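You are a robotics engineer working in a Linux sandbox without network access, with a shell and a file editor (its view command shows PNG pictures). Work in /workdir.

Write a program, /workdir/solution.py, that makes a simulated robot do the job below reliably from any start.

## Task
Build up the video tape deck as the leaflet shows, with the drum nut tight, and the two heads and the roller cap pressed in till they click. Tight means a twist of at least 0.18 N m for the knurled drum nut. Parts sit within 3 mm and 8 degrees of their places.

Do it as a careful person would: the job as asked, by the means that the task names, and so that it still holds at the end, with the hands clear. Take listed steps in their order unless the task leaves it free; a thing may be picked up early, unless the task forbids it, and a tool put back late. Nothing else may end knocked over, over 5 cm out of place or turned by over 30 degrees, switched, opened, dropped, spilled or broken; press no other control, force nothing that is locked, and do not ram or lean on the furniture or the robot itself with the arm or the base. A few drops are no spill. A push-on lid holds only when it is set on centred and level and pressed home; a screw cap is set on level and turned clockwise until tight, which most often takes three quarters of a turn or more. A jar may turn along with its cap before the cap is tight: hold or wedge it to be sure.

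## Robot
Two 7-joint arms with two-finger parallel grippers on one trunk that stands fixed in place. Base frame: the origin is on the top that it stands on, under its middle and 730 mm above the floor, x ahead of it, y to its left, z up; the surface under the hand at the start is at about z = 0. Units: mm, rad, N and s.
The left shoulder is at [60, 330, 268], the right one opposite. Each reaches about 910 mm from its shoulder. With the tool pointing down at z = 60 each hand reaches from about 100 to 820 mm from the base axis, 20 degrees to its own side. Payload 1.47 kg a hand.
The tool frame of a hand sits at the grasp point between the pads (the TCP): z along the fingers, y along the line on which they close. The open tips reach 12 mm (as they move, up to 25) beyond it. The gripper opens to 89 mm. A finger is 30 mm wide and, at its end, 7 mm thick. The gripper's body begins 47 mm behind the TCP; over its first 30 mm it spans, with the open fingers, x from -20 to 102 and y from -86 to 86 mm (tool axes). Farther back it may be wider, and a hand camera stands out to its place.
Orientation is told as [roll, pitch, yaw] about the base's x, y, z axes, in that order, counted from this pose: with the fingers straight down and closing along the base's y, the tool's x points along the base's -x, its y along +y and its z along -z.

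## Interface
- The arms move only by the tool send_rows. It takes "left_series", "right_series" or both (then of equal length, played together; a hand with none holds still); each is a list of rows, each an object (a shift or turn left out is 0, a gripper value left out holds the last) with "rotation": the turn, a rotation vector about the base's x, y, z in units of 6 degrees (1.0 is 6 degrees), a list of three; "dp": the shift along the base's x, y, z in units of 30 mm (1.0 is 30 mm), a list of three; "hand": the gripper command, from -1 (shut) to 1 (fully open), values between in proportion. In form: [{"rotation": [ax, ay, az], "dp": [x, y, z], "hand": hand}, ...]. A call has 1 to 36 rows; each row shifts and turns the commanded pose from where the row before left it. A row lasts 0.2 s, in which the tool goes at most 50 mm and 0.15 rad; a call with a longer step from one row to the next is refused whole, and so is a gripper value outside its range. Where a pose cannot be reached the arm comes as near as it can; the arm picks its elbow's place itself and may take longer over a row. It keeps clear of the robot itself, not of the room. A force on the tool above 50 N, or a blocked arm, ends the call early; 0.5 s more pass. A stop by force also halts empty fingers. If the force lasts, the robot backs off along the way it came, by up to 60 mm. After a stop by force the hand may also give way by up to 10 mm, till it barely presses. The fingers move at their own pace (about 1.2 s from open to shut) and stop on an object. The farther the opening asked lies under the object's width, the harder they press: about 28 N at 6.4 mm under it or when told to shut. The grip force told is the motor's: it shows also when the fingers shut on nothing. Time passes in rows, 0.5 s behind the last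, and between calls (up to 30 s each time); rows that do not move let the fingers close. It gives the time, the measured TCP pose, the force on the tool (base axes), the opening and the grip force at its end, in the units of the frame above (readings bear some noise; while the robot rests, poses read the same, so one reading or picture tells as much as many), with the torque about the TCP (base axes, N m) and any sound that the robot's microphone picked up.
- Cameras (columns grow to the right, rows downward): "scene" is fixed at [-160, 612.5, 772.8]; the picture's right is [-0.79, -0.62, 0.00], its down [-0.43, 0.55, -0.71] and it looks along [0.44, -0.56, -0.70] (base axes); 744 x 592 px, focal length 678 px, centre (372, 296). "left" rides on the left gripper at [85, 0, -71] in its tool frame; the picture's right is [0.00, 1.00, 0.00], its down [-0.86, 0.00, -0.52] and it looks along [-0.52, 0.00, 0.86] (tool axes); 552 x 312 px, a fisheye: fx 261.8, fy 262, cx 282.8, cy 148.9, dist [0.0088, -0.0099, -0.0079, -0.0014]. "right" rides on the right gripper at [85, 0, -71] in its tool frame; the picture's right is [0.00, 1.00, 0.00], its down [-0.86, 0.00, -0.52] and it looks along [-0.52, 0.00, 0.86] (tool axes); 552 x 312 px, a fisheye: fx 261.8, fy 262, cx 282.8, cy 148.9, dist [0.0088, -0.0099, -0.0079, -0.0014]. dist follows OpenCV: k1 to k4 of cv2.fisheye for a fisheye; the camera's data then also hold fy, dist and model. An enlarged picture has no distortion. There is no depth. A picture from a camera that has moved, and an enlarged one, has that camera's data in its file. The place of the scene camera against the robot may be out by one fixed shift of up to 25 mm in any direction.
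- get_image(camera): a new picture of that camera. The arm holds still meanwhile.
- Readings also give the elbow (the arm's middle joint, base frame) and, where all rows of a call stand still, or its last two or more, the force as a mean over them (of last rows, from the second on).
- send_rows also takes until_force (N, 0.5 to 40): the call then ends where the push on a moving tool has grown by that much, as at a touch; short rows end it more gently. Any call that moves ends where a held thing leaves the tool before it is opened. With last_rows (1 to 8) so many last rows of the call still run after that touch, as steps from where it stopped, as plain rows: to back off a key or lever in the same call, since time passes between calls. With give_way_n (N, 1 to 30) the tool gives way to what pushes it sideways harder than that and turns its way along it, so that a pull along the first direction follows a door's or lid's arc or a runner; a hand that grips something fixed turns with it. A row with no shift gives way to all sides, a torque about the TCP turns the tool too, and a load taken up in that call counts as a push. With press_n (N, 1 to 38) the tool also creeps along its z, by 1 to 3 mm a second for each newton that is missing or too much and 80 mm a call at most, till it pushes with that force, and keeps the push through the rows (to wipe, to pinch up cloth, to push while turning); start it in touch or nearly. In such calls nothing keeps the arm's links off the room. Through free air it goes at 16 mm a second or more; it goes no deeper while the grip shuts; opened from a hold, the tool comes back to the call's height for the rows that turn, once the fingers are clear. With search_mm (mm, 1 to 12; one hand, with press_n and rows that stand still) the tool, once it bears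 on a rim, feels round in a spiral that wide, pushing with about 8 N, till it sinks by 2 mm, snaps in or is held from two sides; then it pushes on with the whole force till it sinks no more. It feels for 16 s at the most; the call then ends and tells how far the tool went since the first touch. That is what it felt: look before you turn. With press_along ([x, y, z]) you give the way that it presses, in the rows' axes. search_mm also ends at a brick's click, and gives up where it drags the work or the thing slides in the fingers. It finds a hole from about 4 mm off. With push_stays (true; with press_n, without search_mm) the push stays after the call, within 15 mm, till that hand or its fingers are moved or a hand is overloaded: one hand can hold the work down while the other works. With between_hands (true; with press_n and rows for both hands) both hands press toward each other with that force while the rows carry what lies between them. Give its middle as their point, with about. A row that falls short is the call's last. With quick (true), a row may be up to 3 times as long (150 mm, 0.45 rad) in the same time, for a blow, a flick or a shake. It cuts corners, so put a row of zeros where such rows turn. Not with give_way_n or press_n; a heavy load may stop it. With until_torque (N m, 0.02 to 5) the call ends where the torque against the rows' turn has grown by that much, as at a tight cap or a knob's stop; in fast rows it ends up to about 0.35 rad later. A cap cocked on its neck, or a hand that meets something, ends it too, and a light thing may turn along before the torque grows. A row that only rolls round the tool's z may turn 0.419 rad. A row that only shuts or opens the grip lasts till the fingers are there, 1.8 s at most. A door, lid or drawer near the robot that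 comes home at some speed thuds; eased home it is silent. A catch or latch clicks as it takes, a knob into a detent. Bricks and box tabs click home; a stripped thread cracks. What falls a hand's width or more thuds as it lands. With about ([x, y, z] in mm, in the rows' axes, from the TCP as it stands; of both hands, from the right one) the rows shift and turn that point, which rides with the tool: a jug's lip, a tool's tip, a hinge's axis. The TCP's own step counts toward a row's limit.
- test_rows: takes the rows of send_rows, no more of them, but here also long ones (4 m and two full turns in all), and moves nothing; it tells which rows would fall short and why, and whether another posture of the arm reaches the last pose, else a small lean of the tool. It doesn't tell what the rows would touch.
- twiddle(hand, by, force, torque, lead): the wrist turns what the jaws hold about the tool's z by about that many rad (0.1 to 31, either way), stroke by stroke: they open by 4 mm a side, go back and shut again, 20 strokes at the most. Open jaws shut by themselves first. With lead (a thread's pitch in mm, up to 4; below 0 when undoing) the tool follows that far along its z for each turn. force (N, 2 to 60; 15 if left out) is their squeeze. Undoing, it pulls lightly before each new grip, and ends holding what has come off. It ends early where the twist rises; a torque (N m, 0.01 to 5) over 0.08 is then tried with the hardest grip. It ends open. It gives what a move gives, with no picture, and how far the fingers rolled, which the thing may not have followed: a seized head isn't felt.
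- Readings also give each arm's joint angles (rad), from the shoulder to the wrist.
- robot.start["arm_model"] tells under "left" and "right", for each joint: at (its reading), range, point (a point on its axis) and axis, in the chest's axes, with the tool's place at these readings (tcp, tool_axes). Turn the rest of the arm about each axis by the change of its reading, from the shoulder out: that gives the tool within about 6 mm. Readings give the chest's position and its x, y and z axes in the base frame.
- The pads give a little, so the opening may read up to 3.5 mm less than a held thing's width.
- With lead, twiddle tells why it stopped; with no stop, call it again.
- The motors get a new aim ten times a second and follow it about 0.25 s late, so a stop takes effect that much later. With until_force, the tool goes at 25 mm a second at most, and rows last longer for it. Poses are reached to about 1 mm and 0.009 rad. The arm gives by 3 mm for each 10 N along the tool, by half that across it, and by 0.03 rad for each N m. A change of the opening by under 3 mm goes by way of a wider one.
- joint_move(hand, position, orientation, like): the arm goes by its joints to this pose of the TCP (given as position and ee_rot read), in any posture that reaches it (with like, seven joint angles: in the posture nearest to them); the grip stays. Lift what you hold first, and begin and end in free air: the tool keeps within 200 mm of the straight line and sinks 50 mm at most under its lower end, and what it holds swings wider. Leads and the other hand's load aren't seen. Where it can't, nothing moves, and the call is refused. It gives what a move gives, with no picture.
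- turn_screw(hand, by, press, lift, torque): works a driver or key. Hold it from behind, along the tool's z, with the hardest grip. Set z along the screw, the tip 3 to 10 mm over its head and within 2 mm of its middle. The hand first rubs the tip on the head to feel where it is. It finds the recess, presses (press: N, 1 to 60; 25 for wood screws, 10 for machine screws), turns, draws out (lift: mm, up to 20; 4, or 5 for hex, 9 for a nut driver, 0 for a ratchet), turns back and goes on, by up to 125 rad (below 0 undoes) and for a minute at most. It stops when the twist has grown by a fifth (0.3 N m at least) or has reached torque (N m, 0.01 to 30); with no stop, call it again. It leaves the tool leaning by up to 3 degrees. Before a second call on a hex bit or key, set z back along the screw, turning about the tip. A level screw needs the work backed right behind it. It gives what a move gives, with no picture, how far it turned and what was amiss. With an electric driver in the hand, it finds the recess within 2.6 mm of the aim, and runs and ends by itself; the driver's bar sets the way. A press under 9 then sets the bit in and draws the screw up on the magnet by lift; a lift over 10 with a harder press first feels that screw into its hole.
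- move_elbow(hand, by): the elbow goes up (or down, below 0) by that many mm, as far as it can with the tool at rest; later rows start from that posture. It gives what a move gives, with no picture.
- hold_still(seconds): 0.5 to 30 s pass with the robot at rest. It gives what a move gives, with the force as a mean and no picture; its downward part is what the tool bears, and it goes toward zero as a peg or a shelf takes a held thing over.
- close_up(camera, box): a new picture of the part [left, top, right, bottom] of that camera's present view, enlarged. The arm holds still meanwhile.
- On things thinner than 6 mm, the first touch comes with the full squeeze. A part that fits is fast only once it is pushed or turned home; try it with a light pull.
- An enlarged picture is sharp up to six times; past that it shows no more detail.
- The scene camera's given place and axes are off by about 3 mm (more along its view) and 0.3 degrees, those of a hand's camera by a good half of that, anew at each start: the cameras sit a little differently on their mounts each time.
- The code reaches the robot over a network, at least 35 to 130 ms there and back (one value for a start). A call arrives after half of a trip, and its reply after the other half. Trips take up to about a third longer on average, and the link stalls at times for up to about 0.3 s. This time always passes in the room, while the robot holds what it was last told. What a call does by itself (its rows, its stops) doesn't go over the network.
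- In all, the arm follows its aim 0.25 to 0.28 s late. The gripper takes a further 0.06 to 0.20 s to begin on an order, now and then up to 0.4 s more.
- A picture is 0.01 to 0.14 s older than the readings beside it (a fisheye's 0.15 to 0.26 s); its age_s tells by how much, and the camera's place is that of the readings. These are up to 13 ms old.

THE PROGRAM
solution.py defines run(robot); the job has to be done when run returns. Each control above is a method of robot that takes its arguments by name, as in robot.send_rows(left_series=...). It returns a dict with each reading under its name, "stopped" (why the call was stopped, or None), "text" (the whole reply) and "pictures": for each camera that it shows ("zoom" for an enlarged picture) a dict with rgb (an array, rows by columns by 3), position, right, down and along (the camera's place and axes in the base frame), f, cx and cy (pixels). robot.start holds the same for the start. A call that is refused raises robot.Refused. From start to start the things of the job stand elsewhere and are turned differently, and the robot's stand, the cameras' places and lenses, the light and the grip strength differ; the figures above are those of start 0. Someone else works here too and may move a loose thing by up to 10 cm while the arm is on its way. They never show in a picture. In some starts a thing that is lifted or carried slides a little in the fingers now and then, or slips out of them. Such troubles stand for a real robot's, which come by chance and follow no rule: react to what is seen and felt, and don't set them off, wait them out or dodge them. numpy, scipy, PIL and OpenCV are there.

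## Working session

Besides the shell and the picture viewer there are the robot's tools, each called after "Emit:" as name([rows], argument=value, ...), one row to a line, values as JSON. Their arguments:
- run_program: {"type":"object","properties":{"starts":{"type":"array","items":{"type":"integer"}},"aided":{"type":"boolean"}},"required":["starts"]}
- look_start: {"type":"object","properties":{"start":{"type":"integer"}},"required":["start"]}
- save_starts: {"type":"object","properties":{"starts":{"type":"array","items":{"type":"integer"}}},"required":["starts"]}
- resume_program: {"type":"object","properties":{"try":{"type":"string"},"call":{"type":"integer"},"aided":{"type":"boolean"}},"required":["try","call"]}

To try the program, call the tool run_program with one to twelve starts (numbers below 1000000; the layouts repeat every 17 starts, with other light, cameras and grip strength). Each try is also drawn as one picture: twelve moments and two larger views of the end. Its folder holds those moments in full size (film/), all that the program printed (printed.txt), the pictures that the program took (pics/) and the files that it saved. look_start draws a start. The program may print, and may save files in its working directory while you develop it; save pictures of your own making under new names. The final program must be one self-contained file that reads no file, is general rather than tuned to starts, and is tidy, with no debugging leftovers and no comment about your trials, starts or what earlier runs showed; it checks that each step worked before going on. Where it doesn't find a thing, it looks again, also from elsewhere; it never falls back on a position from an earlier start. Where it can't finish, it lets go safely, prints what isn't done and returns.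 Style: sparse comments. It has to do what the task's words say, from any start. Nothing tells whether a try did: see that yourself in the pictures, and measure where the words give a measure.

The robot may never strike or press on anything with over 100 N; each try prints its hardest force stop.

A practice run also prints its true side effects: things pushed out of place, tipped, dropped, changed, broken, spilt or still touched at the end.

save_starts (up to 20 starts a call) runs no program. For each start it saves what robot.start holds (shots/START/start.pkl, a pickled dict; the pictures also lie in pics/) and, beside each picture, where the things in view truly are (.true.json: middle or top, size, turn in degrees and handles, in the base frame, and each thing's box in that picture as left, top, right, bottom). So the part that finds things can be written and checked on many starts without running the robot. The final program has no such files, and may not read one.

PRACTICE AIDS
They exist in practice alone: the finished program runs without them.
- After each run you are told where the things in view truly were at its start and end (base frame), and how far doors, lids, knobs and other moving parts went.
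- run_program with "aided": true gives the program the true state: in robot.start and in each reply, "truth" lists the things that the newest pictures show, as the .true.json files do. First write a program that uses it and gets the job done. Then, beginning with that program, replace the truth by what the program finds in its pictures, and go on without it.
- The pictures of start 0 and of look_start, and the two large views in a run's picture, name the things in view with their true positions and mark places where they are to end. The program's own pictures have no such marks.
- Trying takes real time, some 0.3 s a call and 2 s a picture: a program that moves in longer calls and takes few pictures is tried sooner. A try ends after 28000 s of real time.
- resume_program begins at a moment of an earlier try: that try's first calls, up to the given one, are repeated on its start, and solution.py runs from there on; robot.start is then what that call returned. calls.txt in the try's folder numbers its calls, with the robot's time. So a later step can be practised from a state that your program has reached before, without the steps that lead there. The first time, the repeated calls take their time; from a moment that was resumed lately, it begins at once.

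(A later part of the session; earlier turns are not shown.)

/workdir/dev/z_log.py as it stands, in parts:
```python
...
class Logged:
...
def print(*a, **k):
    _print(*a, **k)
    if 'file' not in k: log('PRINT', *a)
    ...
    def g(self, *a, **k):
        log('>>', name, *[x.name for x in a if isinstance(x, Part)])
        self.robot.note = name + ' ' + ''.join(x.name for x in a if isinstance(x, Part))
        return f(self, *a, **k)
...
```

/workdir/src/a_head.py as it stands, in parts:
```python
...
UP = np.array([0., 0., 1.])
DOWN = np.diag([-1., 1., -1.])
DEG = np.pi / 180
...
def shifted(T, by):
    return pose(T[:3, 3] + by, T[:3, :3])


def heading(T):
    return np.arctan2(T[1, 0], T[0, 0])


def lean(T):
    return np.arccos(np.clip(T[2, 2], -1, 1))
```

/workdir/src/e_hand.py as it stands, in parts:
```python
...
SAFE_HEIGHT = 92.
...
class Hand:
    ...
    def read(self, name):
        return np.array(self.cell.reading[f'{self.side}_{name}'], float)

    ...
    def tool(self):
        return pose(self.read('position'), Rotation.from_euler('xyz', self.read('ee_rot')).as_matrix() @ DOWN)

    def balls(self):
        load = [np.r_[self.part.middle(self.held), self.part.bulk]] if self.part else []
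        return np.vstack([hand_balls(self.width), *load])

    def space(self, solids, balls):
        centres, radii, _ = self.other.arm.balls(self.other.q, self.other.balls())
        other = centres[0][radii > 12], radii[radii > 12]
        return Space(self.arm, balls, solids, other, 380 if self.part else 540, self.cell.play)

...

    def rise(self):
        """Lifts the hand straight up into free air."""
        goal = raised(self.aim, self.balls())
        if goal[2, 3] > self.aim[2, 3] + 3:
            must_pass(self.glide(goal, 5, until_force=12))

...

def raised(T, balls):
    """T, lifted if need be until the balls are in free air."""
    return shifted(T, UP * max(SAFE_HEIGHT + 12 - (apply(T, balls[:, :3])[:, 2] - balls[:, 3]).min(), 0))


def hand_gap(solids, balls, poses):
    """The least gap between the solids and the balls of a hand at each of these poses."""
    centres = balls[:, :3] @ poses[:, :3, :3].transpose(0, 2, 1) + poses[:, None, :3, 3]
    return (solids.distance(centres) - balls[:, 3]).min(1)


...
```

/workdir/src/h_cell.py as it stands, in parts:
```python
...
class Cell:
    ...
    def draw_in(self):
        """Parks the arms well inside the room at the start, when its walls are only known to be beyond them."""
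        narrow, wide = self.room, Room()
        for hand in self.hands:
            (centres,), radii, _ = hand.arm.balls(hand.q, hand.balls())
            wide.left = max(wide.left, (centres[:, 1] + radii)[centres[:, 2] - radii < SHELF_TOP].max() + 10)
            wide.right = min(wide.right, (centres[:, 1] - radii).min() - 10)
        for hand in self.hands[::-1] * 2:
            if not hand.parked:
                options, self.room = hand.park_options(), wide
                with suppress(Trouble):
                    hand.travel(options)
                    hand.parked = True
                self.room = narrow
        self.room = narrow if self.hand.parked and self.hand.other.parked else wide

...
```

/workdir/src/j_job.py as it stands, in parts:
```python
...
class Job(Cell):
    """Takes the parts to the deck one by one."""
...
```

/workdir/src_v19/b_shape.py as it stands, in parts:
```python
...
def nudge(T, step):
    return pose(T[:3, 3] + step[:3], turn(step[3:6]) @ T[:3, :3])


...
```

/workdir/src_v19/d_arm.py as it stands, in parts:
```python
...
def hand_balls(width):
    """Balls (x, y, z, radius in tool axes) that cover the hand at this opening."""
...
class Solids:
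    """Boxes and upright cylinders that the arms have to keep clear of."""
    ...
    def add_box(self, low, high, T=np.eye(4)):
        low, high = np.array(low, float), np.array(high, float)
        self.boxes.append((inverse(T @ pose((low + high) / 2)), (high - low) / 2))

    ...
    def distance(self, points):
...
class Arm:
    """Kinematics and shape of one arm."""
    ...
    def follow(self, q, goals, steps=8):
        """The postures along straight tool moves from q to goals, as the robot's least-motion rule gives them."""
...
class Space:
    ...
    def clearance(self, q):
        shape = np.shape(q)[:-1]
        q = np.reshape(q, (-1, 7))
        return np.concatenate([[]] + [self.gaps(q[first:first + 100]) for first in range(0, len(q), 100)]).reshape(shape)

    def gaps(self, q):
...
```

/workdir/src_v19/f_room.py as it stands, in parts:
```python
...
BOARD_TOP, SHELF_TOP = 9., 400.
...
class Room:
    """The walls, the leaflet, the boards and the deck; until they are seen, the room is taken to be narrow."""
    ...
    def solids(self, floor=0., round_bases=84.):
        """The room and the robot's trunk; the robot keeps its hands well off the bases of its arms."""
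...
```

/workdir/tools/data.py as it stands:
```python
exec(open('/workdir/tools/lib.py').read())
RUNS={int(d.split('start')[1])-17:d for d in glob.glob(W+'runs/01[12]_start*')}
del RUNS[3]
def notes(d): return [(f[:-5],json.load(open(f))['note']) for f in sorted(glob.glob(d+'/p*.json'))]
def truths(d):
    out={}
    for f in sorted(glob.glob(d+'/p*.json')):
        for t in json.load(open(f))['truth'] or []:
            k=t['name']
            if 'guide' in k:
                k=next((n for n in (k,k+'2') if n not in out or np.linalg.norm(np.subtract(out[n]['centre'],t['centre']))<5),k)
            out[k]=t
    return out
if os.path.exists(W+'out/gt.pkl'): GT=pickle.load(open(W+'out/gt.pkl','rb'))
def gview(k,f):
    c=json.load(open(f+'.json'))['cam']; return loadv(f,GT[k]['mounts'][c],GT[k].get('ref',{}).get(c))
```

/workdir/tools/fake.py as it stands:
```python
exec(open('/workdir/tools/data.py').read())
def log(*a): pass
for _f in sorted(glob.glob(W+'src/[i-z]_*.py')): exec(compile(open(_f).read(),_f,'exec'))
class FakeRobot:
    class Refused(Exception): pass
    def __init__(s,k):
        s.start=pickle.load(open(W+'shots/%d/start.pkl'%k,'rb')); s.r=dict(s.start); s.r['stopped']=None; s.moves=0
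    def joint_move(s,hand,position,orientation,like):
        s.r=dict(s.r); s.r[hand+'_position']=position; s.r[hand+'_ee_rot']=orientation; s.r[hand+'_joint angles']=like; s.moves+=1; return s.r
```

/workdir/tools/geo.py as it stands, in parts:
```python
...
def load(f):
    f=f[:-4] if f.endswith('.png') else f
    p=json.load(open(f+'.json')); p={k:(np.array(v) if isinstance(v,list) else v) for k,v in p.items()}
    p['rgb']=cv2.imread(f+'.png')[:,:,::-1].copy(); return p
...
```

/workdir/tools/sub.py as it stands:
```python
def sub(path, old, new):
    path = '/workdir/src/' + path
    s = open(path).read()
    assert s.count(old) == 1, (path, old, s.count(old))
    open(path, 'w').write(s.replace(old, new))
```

Emit:
save_starts(starts=[220,221,222,223,224,225,226,227,228,229,230,231,232,233,234,235,236,237,238,239])

```text
shots/220: start.pkl, pics/000_scene.true.json, pics/000_right.true.json, pics/000_left.true.json
shots/221: start.pkl, pics/000_scene.true.json, pics/000_right.true.json, pics/000_left.true.json
shots/222: start.pkl, pics/000_scene.true.json, pics/000_right.true.json, pics/000_left.true.json
shots/223: start.pkl, pics/000_scene.true.json, pics/000_right.true.json, pics/000_left.true.json
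shots/224: start.pkl, pics/000_scene.true.json, pics/000_right.true.json, pics/000_left.true.json
shots/225: start.pkl, pics/000_scene.true.json, pics/000_right.true.json, pics/000_left.true.json
shots/226: start.pkl, pics/000_scene.true.json, pics/000_right.true.json, pics/000_left.true.json
shots/227: start.pkl, pics/000_scene.true.json, pics/000_right.true.json, pics/000_left.true.json
shots/228: start.pkl, pics/000_scene.true.json, pics/000_right.true.json, pics/000_left.true.json
shots/229: start.pkl, pics/000_scene.true.json, pics/000_right.true.json, pics/000_left.true.json
shots/230: start.pkl, pics/000_scene.true.json, pics/000_right.true.json, pics/000_left.true.json
shots/231: start.pkl, pics/000_scene.true.json, pics/000_right.true.json, pics/000_left.true.json
shots/232: start.pkl, pics/000_scene.true.json, pics/000_right.true.json, pics/000_left.true.json
shots/233: start.pkl, pics/000_scene.true.json, pics/000_right.true.json, pics/000_left.true.json
shots/234: start.pkl, pics/000_scene.true.json, pics/000_right.true.json, pics/000_left.true.json
shots/235: start.pkl, pics/000_scene.true.json, pics/000_right.true.json, pics/000_left.true.json
shots/236: start.pkl, pics/000_scene.true.json, pics/000_right.true.json, pics/000_left.true.json
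shots/237: start.pkl, pics/000_scene.true.json, pics/000_right.true.json, pics/000_left.true.json
shots/238: start.pkl, pics/000_scene.true.json, pics/000_right.true.json, pics/000_left.true.json
shots/239: start.pkl, pics/000_scene.true.json, pics/000_right.true.json, pics/000_left.true.json
```

Emit:
save_starts(starts=[240,241,242,243,244,245,246,247,248,249,250,251,252,253,254,255,256,257,258,259])

```text
shots/240: start.pkl, pics/000_scene.true.json, pics/000_right.true.json, pics/000_left.true.json
shots/241: start.pkl, pics/000_scene.true.json, pics/000_right.true.json, pics/000_left.true.json
shots/242: start.pkl, pics/000_scene.true.json, pics/000_right.true.json, pics/000_left.true.json
shots/243: start.pkl, pics/000_scene.true.json, pics/000_right.true.json, pics/000_left.true.json
shots/244: start.pkl, pics/000_scene.true.json, pics/000_right.true.json, pics/000_left.true.json
shots/245: start.pkl, pics/000_scene.true.json, pics/000_right.true.json, pics/000_left.true.json
shots/246: start.pkl, pics/000_scene.true.json, pics/000_right.true.json, pics/000_left.true.json
shots/247: start.pkl, pics/000_scene.true.json, pics/000_right.true.json, pics/000_left.true.json
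shots/248: start.pkl, pics/000_scene.true.json, pics/000_right.true.json, pics/000_left.true.json
shots/249: start.pkl, pics/000_scene.true.json, pics/000_right.true.json, pics/000_left.true.json
shots/250: start.pkl, pics/000_scene.true.json, pics/000_right.true.json, pics/000_left.true.json
shots/251: start.pkl, pics/000_scene.true.json, pics/000_right.true.json, pics/000_left.true.json
shots/252: start.pkl, pics/000_scene.true.json, pics/000_right.true.json, pics/000_left.true.json
shots/253: start.pkl, pics/000_scene.true.json, pics/000_right.true.json, pics/000_left.true.json
shots/254: start.pkl, pics/000_scene.true.json, pics/000_right.true.json, pics/000_left.true.json
shots/255: start.pkl, pics/000_scene.true.json, pics/000_right.true.json, pics/000_left.true.json
shots/256: start.pkl, pics/000_scene.true.json, pics/000_right.true.json, pics/000_left.true.json
shots/257: start.pkl, pics/000_scene.true.json, pics/000_right.true.json, pics/000_left.true.json
shots/258: start.pkl, pics/000_scene.true.json, pics/000_right.true.json, pics/000_left.true.json
shots/259: start.pkl, pics/000_scene.true.json, pics/000_right.true.json, pics/000_left.true.json
```

Emit:
save_starts(starts=[260,261,262,263,264,265,266,267,268,269,270,271,272,273,274,275,276,277,278,279])

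```text
shots/260: start.pkl, pics/000_scene.true.json, pics/000_right.true.json, pics/000_left.true.json
shots/261: start.pkl, pics/000_scene.true.json, pics/000_right.true.json, pics/000_left.true.json
shots/262: start.pkl, pics/000_scene.true.json, pics/000_right.true.json, pics/000_left.true.json
shots/263: start.pkl, pics/000_scene.true.json, pics/000_right.true.json, pics/000_left.true.json
shots/264: start.pkl, pics/000_scene.true.json, pics/000_right.true.json, pics/000_left.true.json
shots/265: start.pkl, pics/000_scene.true.json, pics/000_right.true.json, pics/000_left.true.json
shots/266: start.pkl, pics/000_scene.true.json, pics/000_right.true.json, pics/000_left.true.json
shots/267: start.pkl, pics/000_scene.true.json, pics/000_right.true.json, pics/000_left.true.json
shots/268: start.pkl, pics/000_scene.true.json, pics/000_right.true.json, pics/000_left.true.json
shots/269: start.pkl, pics/000_scene.true.json, pics/000_right.true.json, pics/000_left.true.json
shots/270: start.pkl, pics/000_scene.true.json, pics/000_right.true.json, pics/000_left.true.json
shots/271: start.pkl, pics/000_scene.true.json, pics/000_right.true.json, pics/000_left.true.json
shots/272: start.pkl, pics/000_scene.true.json, pics/000_right.true.json, pics/000_left.true.json
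shots/273: start.pkl, pics/000_scene.true.json, pics/000_right.true.json, pics/000_left.true.json
shots/274: start.pkl, pics/000_scene.true.json, pics/000_right.true.json, pics/000_left.true.json
shots/275: start.pkl, pics/000_scene.true.json, pics/000_right.true.json, pics/000_left.true.json
shots/276: start.pkl, pics/000_scene.true.json, pics/000_right.true.json, pics/000_left.true.json
shots/277: start.pkl, pics/000_scene.true.json, pics/000_right.true.json, pics/000_left.true.json
shots/278: start.pkl, pics/000_scene.true.json, pics/000_right.true.json, pics/000_left.true.json
shots/279: start.pkl, pics/000_scene.true.json, pics/000_right.true.json, pics/000_left.true.json
```

Emit:
save_starts(starts=[280,281,282,283,284,285,286,287,288,289,290,291,292,293,294,295,296,297,298,299])

```text
shots/280: start.pkl, pics/000_scene.true.json, pics/000_right.true.json, pics/000_left.true.json
shots/281: start.pkl, pics/000_scene.true.json, pics/000_right.true.json, pics/000_left.true.json
shots/282: start.pkl, pics/000_scene.true.json, pics/000_right.true.json, pics/000_left.true.json
shots/283: start.pkl, pics/000_scene.true.json, pics/000_right.true.json, pics/000_left.true.json
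shots/284: start.pkl, pics/000_scene.true.json, pics/000_right.true.json, pics/000_left.true.json
shots/285: start.pkl, pics/000_scene.true.json, pics/000_right.true.json, pics/000_left.true.json
shots/286: start.pkl, pics/000_scene.true.json, pics/000_right.true.json, pics/000_left.true.json
shots/287: start.pkl, pics/000_scene.true.json, pics/000_right.true.json, pics/000_left.true.json
shots/288: start.pkl, pics/000_scene.true.json, pics/000_right.true.json, pics/000_left.true.json
shots/289: start.pkl, pics/000_scene.true.json, pics/000_right.true.json, pics/000_left.true.json
shots/290: start.pkl, pics/000_scene.true.json, pics/000_right.true.json, pics/000_left.true.json
shots/291: start.pkl, pics/000_scene.true.json, pics/000_right.true.json, pics/000_left.true.json
shots/292: start.pkl, pics/000_scene.true.json, pics/000_right.true.json, pics/000_left.true.json
shots/293: start.pkl, pics/000_scene.true.json, pics/000_right.true.json, pics/000_left.true.json
shots/294: start.pkl, pics/000_scene.true.json, pics/000_right.true.json, pics/000_left.true.json
shots/295: start.pkl, pics/000_scene.true.json, pics/000_right.true.json, pics/000_left.true.json
shots/296: start.pkl, pics/000_scene.true.json, pics/000_right.true.json, pics/000_left.true.json
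shots/297: start.pkl, pics/000_scene.true.json, pics/000_right.true.json, pics/000_left.true.json
shots/298: start.pkl, pics/000_scene.true.json, pics/000_right.true.json, pics/000_left.true.json
shots/299: start.pkl, pics/000_scene.true.json, pics/000_right.true.json, pics/000_left.true.json
```

```bash
cd /workdir; cat > tools/t_starts.py <<'EOF'
exec(open('/workdir/tools/fake.py').read())
import json
np.set_printoptions(precision=0, suppress=True, linewidth=200)
ks=sorted(int(d.split('/')[-1]) for d in glob.glob(W+'shots/*'))
things={}; P={'left':[],'right':[]}
for k in ks:
    c=Job(FakeRobot(k))
    for h in c.hands:
        (cs,),r,link=h.arm.balls(h.q,h.balls())
        P[h.side].append(np.r_[h.tool[:3,3],heading(h.tool)/DEG,lean(h.tool)/DEG])
        S=c.room.solids(SAFE_HEIGHT); g=S.distance(cs)-r
        hg=g[link>3].min()
        if hg<-10: print(k,k%17,h.side,h.tool[:3,3],'hand gap %.0f'%hg,cs[link>3][g[link>3].argmin()],'arm %.0f'%g[(link>0)&(link<=3)].min(),np.round(h.q,2).tolist())
    for cam in('scene','left','right'):
        d=json.load(open(W+'shots/%d/pics/000_%s.true.json'%(k,cam))); d=d['things'] if isinstance(d,dict) else d
        for t in d:
            if 'centre' in t and (abs(t['centre'][1])>495 or t['centre'][2]>150): things.setdefault(t['name'],set()).add((tuple(t['centre']),tuple(t.get('size') or ())))
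for s in P: print(s,np.min(P[s],0),np.max(P[s],0))
for n,v in things.items(): print(n,sorted(v)[:3])
EOF
python3 tools/t_starts.py
```

```text
2 2 left [381. 430. 361.] hand gap -39 [372. 481. 363.] arm 114 [-1.0, -0.56, 0.49, 2.1, 0.26, 1.55, 2.57]
13 13 left [438. 418. 317.] hand gap -42 [437. 473. 360.] arm 108 [-0.89, -0.37, 0.55, 2.1, 0.2, 1.37, 2.73]
107 5 left [394. 386. 286.] hand gap -25 [393. 456. 350.] arm 114 [-0.69, -0.53, 0.42, 2.32, 0.22, 1.32, 2.76]
111 9 left [418. 465. 361.] hand gap -51 [405. 514. 353.] arm 99 [-0.71, -0.34, 0.28, 1.98, 0.09, 1.48, 2.69]
112 10 left [449. 423. 337.] hand gap -39 [449. 478. 380.] arm 96 [-1.26, -0.44, 0.82, 1.99, 0.32, 1.46, 2.62]
114 12 left [483. 415. 286.] hand gap -54 [483. 485. 351.] arm 81 [-1.44, -0.38, 1.07, 2.03, 0.35, 1.31, 2.65]
124 5 left [377. 378. 296.] hand gap -17 [377. 448. 362.] arm 106 [-0.75, -0.62, 0.46, 2.34, 0.27, 1.38, 2.72]
135 16 left [345. 760. 266.] hand gap -147 [334. 712. 257.] arm 56 [-0.86, 0.13, -0.13, 1.77, 0.02, 1.24, 2.14]
209 5 left [378. 378. 326.] hand gap -16 [378. 447. 390.] arm 102 [-0.86, -0.64, 0.52, 2.24, 0.3, 1.48, 2.68]
210 6 left [322. 775. 299.] hand gap -113 [311. 727. 291.] arm 59 [-0.66, 0.14, -0.4, 1.68, 0.06, 1.33, 2.06]
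223 2 left [343. 397. 361.] hand gap -15 [343. 451. 404.] arm 90 [-0.88, -0.71, 0.41, 2.2, 0.26, 1.61, 2.59]
228 7 left [377. 387. 293.] hand gap -25 [377. 456. 358.] arm 107 [-0.73, -0.6, 0.43, 2.34, 0.24, 1.36, 2.72]
229 8 left [376. 738. 275.] hand gap -138 [364. 691. 266.] arm 60 [-0.61, 0.14, -0.33, 1.75, 0.05, 1.26, 2.2]
230 9 left [355. 399. 340.] hand gap -23 [355. 454. 383.] arm 91 [-0.92, -0.7, 0.46, 2.24, 0.29, 1.54, 2.58]
244 6 left [465. 448. 342.] hand gap -57 [456. 499. 344.] arm 92 [-0.85, -0.22, 0.5, 1.92, 0.11, 1.42, 2.76]
245 7 left [397. 378. 286.] hand gap -16 [397. 447. 351.] arm 107 [-0.59, -0.51, 0.36, 2.32, 0.18, 1.31, 2.83]
257 2 left [369. 386. 337.] hand gap -16 [369. 456. 403.] arm 104 [-0.83, -0.65, 0.46, 2.23, 0.27, 1.51, 2.66]
262 7 left [413. 404. 348.] hand gap -28 [413. 459. 391.] arm 99 [-0.56, -0.42, 0.28, 2.09, 0.11, 1.46, 2.82]
264 9 left [365. 390. 326.] hand gap -28 [365. 459. 391.] arm 92 [-0.62, -0.61, 0.31, 2.28, 0.18, 1.45, 2.76]
281 9 left [432. 420. 314.] hand gap -44 [432. 475. 357.] arm 113 [-0.95, -0.41, 0.59, 2.12, 0.22, 1.37, 2.69]
284 12 left [339. 764. 263.] hand gap -151 [351. 812. 253.] arm 59 [-0.6, 0.15, -0.43, 1.78, 0.06, 1.23, 2.09]
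289 0 left [392. 375. 294.] hand gap -14 [392. 445. 359.] arm 100 [-0.91, -0.62, 0.6, 2.3, 0.34, 1.39, 2.67]
291 2 left [427. 417. 306.] hand gap -48 [427. 487. 371.] arm 112 [-0.89, -0.41, 0.54, 2.16, 0.22, 1.35, 2.71]
296 7 left [258. 678. 357.] hand gap -56 [246. 631. 348.] arm 70 [-1.57, -0.29, 0.43, 1.94, 0.12, 1.47, 1.98]
left [ 258.  127.  254. -180.  180.] [548. 775. 362. 180. 180.]
right [ 355. -208.  252.  180.  180.] [544.  31. 360. 180. 180.]
parts carton [((293.0, 513.0, 343.0), (82.0, 86.0, 56.0)), ((343.0, 513.0, 343.0), (82.0, 86.0, 56.0)), ((343.0, 563.0, 343.0), (82.0, 86.0, 56.0))]
thick copper wire spool [((413.0, 516.0, 345.0), (80.0, 80.0, 60.0)), ((463.0, 516.0, 345.0), (80.0, 80.0, 60.0)), ((463.0, 566.0, 345.0), (80.0, 80.0, 60.0))]
insulated wire reel [((586.0, 504.0, 333.0), (60.0, 60.0, 35.0)), ((636.0, 553.0, 333.0), (60.0, 60.0, 35.0))]
bench multimeter range knob [((300.0, 644.0, 203.0), ())]
hot air station power switch [((423.0, 598.0, 200.0), ())]
```

```bash
cd /workdir; python3 - <<'EOF'
exec(open('tools/sub.py').read())
sub('e_hand.py', '''    def rise(self):
        """Lifts the hand straight up into free air."""
        goal = raised(self.aim, self.balls())
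''', '''    def rise(self, above=SAFE_HEIGHT):
        """Lifts the hand straight up into free air."""
        goal = raised(self.aim, self.balls(), above)
''')
sub('e_hand.py', '''def raised(T, balls):
    """T, lifted if need be until the balls are in free air."""
    return shifted(T, UP * max(SAFE_HEIGHT + 12 - ''', '''def raised(T, balls, above=SAFE_HEIGHT):
    """T, lifted if need be until the balls are in free air."""
    return shifted(T, UP * max(above + 12 - ''')
sub('h_cell.py', '''        """Parks the arms well inside the room at the start, when its walls are only known to be beyond them."""
        narrow, wide = self.room, Room()
        for hand in self.hands:
''', '''        """Parks the arms well inside the room at the start; a hand by or beyond the shelf first rises over it."""
        narrow, wide = self.room, Room()
        for hand in self.hands:
            if hand_gap(narrow.solids(), hand.balls(), hand.tool[None]) < 0:
                hand.rise(SHELF_TOP + 10)
''')
EOF
cat >> tools/fake.py <<'EOF'
def _send_rows(s,left_series=None,right_series=None,**k):
    side='left' if left_series else 'right'; rows=left_series or right_series; arm=Arm(side,s.start); s.r=dict(s.r)
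    q=np.array(s.r[side+'_joint angles']); T=arm.tool(q)
    for r in rows: T=nudge(T,np.r_[np.array(r.get('dp',[0,0,0]))*30,np.array(r.get('rotation',[0,0,0]))*6*DEG])
    q2=arm.follow(q,T[None])[0][0,-1]; s.trail=getattr(s,'trail',[])+[(side,q,q2)]; T=arm.tool(q2)
    s.r[side+'_joint angles']=q2; s.r[side+'_position']=T[:3,3]; s.r[side+'_ee_rot']=Rotation.from_matrix(T[:3,:3]@DOWN).as_euler('xyz'); return s.r
FakeRobot.send_rows=_send_rows
_jm=FakeRobot.joint_move
def _joint_move(s,hand,position,orientation,like):
    s.trail=getattr(s,'trail',[])+[(hand,np.array(s.r[hand+'_joint angles']),np.array(like))]; return _jm(s,hand,position,orientation,like)
FakeRobot.joint_move=_joint_move
EOF
cat > tools/t_park.py <<'EOF'
exec(open('/workdir/tools/fake.py').read())
np.set_printoptions(precision=0, suppress=True, linewidth=200)
for k in map(int,sys.argv[1:]):
    c=Job(FakeRobot(k)); s=c.robot.start; y=c.hands[0].tool[1,3]; narrow=c.room
    try: c.draw_in()
    except Trouble as e: print(k,'TROUBLE',e); continue
    post=[round(float(h.space(c.room.solids(SAFE_HEIGHT),h.balls()).clearance(h.q))) for h in c.hands]
    S=Solids(); S.add_box((230,465,0),(700,620,376)); gaps=[]
    for side,a,b in c.robot.trail:
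        if side=='left':
            cs,r,link=c.hands[0].arm.balls(np.linspace(a,b,20),hand_balls(89)); g=(S.distance(cs)-r).min(1); gaps+=[round(g[0]),round(g.min())]
    print(k,round(y),post,c.room is narrow,gaps,'BAD'*int(min(gaps[1::2])<min(25,gaps[0]-3) or min(post)<5),flush=True)
EOF
ls shots | xargs -n69 -P2 python3 tools/t_park.py > out/park.txt 2>&1; wc -l out/park.txt; grep -c True out/park.txt; awk '$2>370 || /BAD|TROUBLE|False/' out/park.txt | sort -n
```

```text
137 out/park.txt
137
2 430 [68, 49] True [-20, -20, 46, 46] 
13 418 [68, 49] True [-27, -27, 46, 46] 
107 386 [40, 49] True [-10, -10, 54, 54] 
111 465 [40, 49] True [-27, -27, 46, 46] 
112 423 [68, 49] True [-18, -18, 47, 47] 
114 415 [68, 47] True [-39, -39, 47, 47] 
117 328 [41, 49] True [48, 7] BAD
119 326 [41, 49] True [50, 17] BAD
122 362 [47, 49] True [14, 9, 62, 48, 48, 48] BAD
124 378 [40, 47] True [-2, -2, 60, 60] 
135 760 [68, 49] True [52, 52, 100, 78] 
209 378 [68, 49] True [3, 3, 59, 59] 
210 775 [68, 47] True [66, 66, 113, 82] 
223 397 [40, 49] True [10, 10, 49, 49] 
228 387 [40, 49] True [-10, -10, 55, 55] 
229 738 [68, 47] True [30, 30, 82, 70] 
230 399 [68, 49] True [-6, -6, 49, 49] 
237 313 [42, 49] True [64, 17] BAD
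240 348 [41, 49] True [29, 4] BAD
244 448 [68, 47] True [-40, -40, 46, 46] 
245 378 [40, 49] True [-1, -1, 60, 60] 
257 386 [68, 49] True [5, 5, 55, 55] 
262 404 [39, 49] True [-3, -3, 48, 48] 
264 390 [40, 49] True [-3, -3, 53, 53] 
281 420 [68, 46] True [-29, -29, 46, 46] 
284 764 [68, 49] True [56, 56, 103, 77] 
289 375 [68, 49] True [1, 1, 61, 61] 
291 417 [68, 49] True [-26, -26, 45, 45] 
296 678 [60, 49] True [0, 0, 47, 47] 
298 353 [42, 49] True [23, 8] BAD
```

```bash
cd /workdir; grep -n "clutch wheel" runs/023_start134/log.txt | head -12; awk '/>> inspect clutch wheel/{f=1} f' runs/023_start134/log.txt | cut -c1-210 | sed -n '1,75p'
```

```text
796:>> inspect clutch wheel
807:>> take clutch wheel
819:PRINT clutch wheel: it is not between the fingers
822:>> search clutch wheel
828:>> inspect clutch wheel
836:>> take clutch wheel
844:PRINT clutch wheel: the fingers did not get hold of it
848:>> inspect clutch wheel
856:>> take clutch wheel
864:PRINT clutch wheel: the fingers did not get hold of it
868:>> inspect clutch wheel
878:>> take clutch wheel
>> inspect clutch wheel
  #677 1366s joint_move hand=right position=[409.62, 80.53, 235.02] -> [409.4, 80.4, 235.2] F[-0.1, 0.3, -0.6] M[-0.01, 0.0, 0.0] w29.9 g0 
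  #678 1368s joint_move hand=right position=[268.8, -222.64, 146.71] -> [269.0, -222.9, 147.0] F[0.0, 0.6, 0.2] M[-0.01, 0.01, -0.01] w29.9 g0 
  #680 p097 right
   pin 1 1 [ 226.24 -186.5    15.38] lean 27 share 0.83 edges 0.78
  #681 1374s joint_move hand=right position=[482.25, 132.55, 348.6] -> [482.0, 132.8, 348.1] F[-0.5, 0.4, 0.5] M[0.03, -0.01, -0.03] w29.9 g0 
  #682 1377s joint_move hand=right position=[434.58, 125.17, 230.21] -> [434.0, 125.3, 229.7] F[-0.1, 0.5, -0.7] M[0.0, -0.01, -0.01] w29.9 g0 
  #683 1378s joint_move hand=right position=[310.19, -41.07, 137.28] -> [309.9, -41.4, 137.7] F[0.2, -0.9, 0.3] M[-0.01, -0.01, -0.02] w29.9 g0 
  #685 p098 right
   pin 2 1 [ 226.52 -186.69   17.85] lean 27 share 0.73 edges 0.70
   plan right seat ('4.1', 'pitch 0', array([ 0.,  0., 36.]), np.float64(15.4)) 2s
>> take clutch wheel
  #686 1384s send_rows right_series=2 -> [310.2, -41.2, 137.5] F[-0.5, 0.0, 0.1] M[0.03, 0.0, 0.0] w29.9 g0 
  #687 1387s joint_move hand=right position=[367.97, 293.47, 282.45] -> [368.3, 293.6, 282.4] F[0.5, -0.4, 0.1] M[0.0, -0.02, 0.03] w29.9 g0 
  #688 1390s joint_move hand=right position=[481.17, 96.29, 198.22] -> [481.3, 96.1, 198.0] F[-0.2, -0.4, 0.6] M[0.0, 0.0, 0.0] w29.9 g0 
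  #689 1392s joint_move hand=right position=[292.72, -180.36, 204.37] -> [292.8, -180.4, 204.6] F[-0.3, -0.7, 1.1] M[0.01, -0.01, -0.02] w29.9 g0 
  #690 1393s joint_move hand=right position=[224.12, -166.4, 134.37] -> [223.6, -166.3, 134.7] F[1.0, 0.2, -0.4] M[0.01, 0.04, -0.02] w29.9 g0 
  #691 1396s send_rows right_series=16 until_force=5 -> [224.3, -165.9, 58.0] F[0.5, -1.1, 0.8] M[0.0, -0.02, -0.03] w29.9 g0 
  #693 p099 right
  #694 1399s send_rows right_series=1 -> [224.4, -166.0, 58.3] F[0.6, -0.2, 0.5] M[-0.03, 0.02, -0.01] w29.9 g0 
  #695 1400s send_rows right_series=4 until_force=5 -> [225.1, -175.0, 40.1] F[-0.5, 0.3, 0.1] M[-0.01, -0.03, -0.01] w29.9 g0 
  #696 1402s send_rows right_series=2 -> [225.1, -174.9, 40.2] F[-0.4, 1.4, -0.1] M[0.0, -0.01, -0.03] w14.2 g28 
  #697 1407s send_rows right_series=22 until_force=12 -> [225.2, -174.7, 148.9] F[0.4, 0.0, -0.1] M[-0.01, -0.01, -0.03] w0.0 g16 heard: thud
PRINT clutch wheel: it is not between the fingers
>> back_off
  #699 1410s send_rows right_series=2 -> [225.3, -174.6, 148.7] F[0.6, -0.4, 0.3] M[0.01, -0.01, -0.02] w10.1 g0 
>> search clutch wheel
  #700 1413s joint_move hand=right position=[366.14, 163.68, 319.9] -> [366.6, 163.7, 320.3] F[-0.3, -0.2, -0.9] M[0.0, 0.01, 0.03] w10.1 g0 
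  #701 1415s joint_move hand=right position=[225.2, -79.42, 311.31] -> [225.3, -78.6, 312.0] F[-1.0, -1.0, -0.3] M[0.0, 0.0, -0.01] w10.1 g0 
  #703 p100 right
  #704 1418s joint_move hand=right position=[225.2, -103.71, 313.84] -> [224.8, -103.0, 314.3] F[0.0, -0.6, 0.1] M[-0.03, 0.01, -0.05] w10.1 g0 
  #706 p101 right
>> inspect clutch wheel
  #707 1424s joint_move hand=right position=[241.88, -96.8, 150.2] -> [241.3, -96.3, 150.5] F[0.6, -1.2, 1.7] M[0.0, 0.02, -0.02] w10.1 g0 
  #709 p102 right
   pin 1 1 [ 252.37 -150.68   19.17] lean 40 share 0.71 edges 0.46
  #710 1430s joint_move hand=right position=[336.34, -5.26, 141.06] -> [336.8, -5.0, 141.2] F[0.1, -0.4, 0.1] M[0.01, 0.01, -0.03] w10.1 g0 
  #712 p103 right
   pin 2 1 [ 251.97 -150.53   20.06] lean 42 share 0.70 edges 0.45
   plan right seat ('4.6', 'pitch 0', array([ 0.,  0., 36.]), np.float64(15.4)) 2s
>> take clutch wheel
  #713 1436s send_rows right_series=2 -> [336.8, -5.0, 141.2] F[0.9, -1.2, 0.8] M[0.02, -0.01, -0.03] w28.8 g0 
  #714 1438s joint_move hand=right position=[282.16, -147.81, 138.4] -> [281.9, -148.2, 138.6] F[-0.5, 0.3, -0.4] M[0.01, 0.0, 0.01] w28.8 g0 
  #715 1442s send_rows right_series=18 until_force=5 -> [282.8, -147.7, 53.7] F[0.2, -0.5, 0.5] M[0.01, 0.0, 0.01] w28.8 g0 
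  #717 p104 right
  #718 1444s send_rows right_series=1 -> [282.6, -147.5, 53.9] F[0.2, 0.5, 0.9] M[0.03, -0.02, -0.02] w28.8 g0 
  #719 1446s send_rows right_series=4 until_force=5 -> [269.3, -148.1, 39.2] F[0.0, 0.0, -0.3] M[-0.03, -0.02, -0.01] w28.8 g0 
  #720 1447s send_rows right_series=2 -> [269.3, -148.2, 39.6] F[0.0, 0.7, 0.4] M[-0.02, -0.02, 0.02] w0.0 g22 
PRINT clutch wheel: the fingers did not get hold of it
>> back_off
  #722 1451s send_rows right_series=2 -> [269.6, -148.5, 39.6] F[0.3, 0.4, -0.1] M[0.01, -0.03, -0.04] w9.9 g0 
  #723 1455s send_rows right_series=19 until_force=12 -> [269.3, -148.8, 133.5] F[1.3, -0.1, 0.5] M[-0.01, 0.0, -0.01] w9.9 g0 
>> inspect clutch wheel
  #724 1458s joint_move hand=right position=[242.53, -96.42, 149.67] -> [243.2, -96.5, 149.6] F[0.1, -0.7, 0.0] M[0.0, -0.01, -0.02] w9.9 g0 
  #726 p105 right
   pin 1 1 [ 252.34 -150.49   19.31] lean 40 share 0.71 edges 0.45
  #727 1463s joint_move hand=right position=[336.3, -5.07, 141.2] -> [336.8, -5.5, 141.7] F[0.2, 0.3, 0.3] M[0.01, 0.01, 0.04] w9.9 g0 
  #729 p106 right
   pin 2 1 [ 252.44 -150.53   20.87] lean 41 share 0.69 edges 0.44
   plan right seat ('5.0', 'pitch 0', array([ 0.,  0., 36.]), np.float64(15.4)) 2s
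>> take clutch wheel
  #730 1469s send_rows right_series=2 -> [336.8, -5.5, 141.6] F[0.2, -1.0, -0.2] M[0.02, 0.0, 0.03] w28.7 g0 
  #731 1474s joint_move hand=right position=[281.62, -148.6, 136.01] -> [281.5, -148.8, 135.8] F[-0.6, -0.3, 0.2] M[-0.02, -0.02, 0.0] w28.7 g0 
  #732 1478s send_rows right_series=17 until_force=5 -> [282.1, -148.5, 55.6] F[0.6, 0.0, -0.2] M[0.02, 0.05, 0.0] w28.7 g0 
  #734 p107 right
  #735 1481s send_rows right_series=1 -> [282.0, -148.8, 55.3] F[0.3, 0.0, 0.2] M[0.04, 0.03, -0.01] w28.7 g0 
  #736 1482s send_rows right_series=4 until_force=5 -> [268.7, -150.0, 40.5] F[-0.2, 0.4, 0.1] M[0.04, 0.0, 0.0] w28.7 g0 
  #737 1484s send_rows right_series=2 -> [268.9, -149.9, 40.4] F[-0.1, -0.9, -0.1] M[-0.01, 0.03, -0.01] w0.0 g23 
PRINT clutch wheel: the fingers did not get hold of it
>> back_off
  #739 1487s send_rows right_series=2 -> [268.9, -150.0, 40.4] F[0.1, -0.2, 0.0] M[-0.02, 0.01, -0.03] w10.0 g0 
  #740 1491s send_rows right_series=18 until_force=12 -> [269.3, -150.1, 131.5] F[0.2, -0.8, -0.2] M[-0.02, -0.01, -0.02] w10.0 g0 
>> inspect clutch wheel
  #741 1493s joint_move hand=right position=[333.37, -178.14, 201.15] -> [333.4, -178.7, 200.8] F[-0.4, -0.5, -0.4] M[0.0, 0.0, 0.02] w10.0 g0 
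  #742 1496s joint_move hand=right position=[363.57, -195.76, 220.04] -> [363.4, -196.5, 219.2] F[-0.2, 0.2, -0.1] M[0.01, 0.02, -0.01] w10.0 g0 
```

```bash
cd /workdir; wc -l src/*.py solution.py; ls runs | tail -20
```

```text
    84 src/a_head.py
   265 src/b_shape.py
   120 src/c_model.py
   263 src/d_arm.py
   232 src/e_hand.py
   122 src/f_room.py
   156 src/g_find.py
   219 src/h_cell.py
   208 src/i_grasp.py
   428 src/j_job.py
  2168 solution.py
  4265 total
019_start99
020_start103
020_start105
020_start106
020_start99
022_start10
022_start103
022_start105
022_start106
022_start118
023_start130
023_start131
023_start132
023_start133
023_start134
023_start135
023_start136
023_start137
023_start138
023_start139
```

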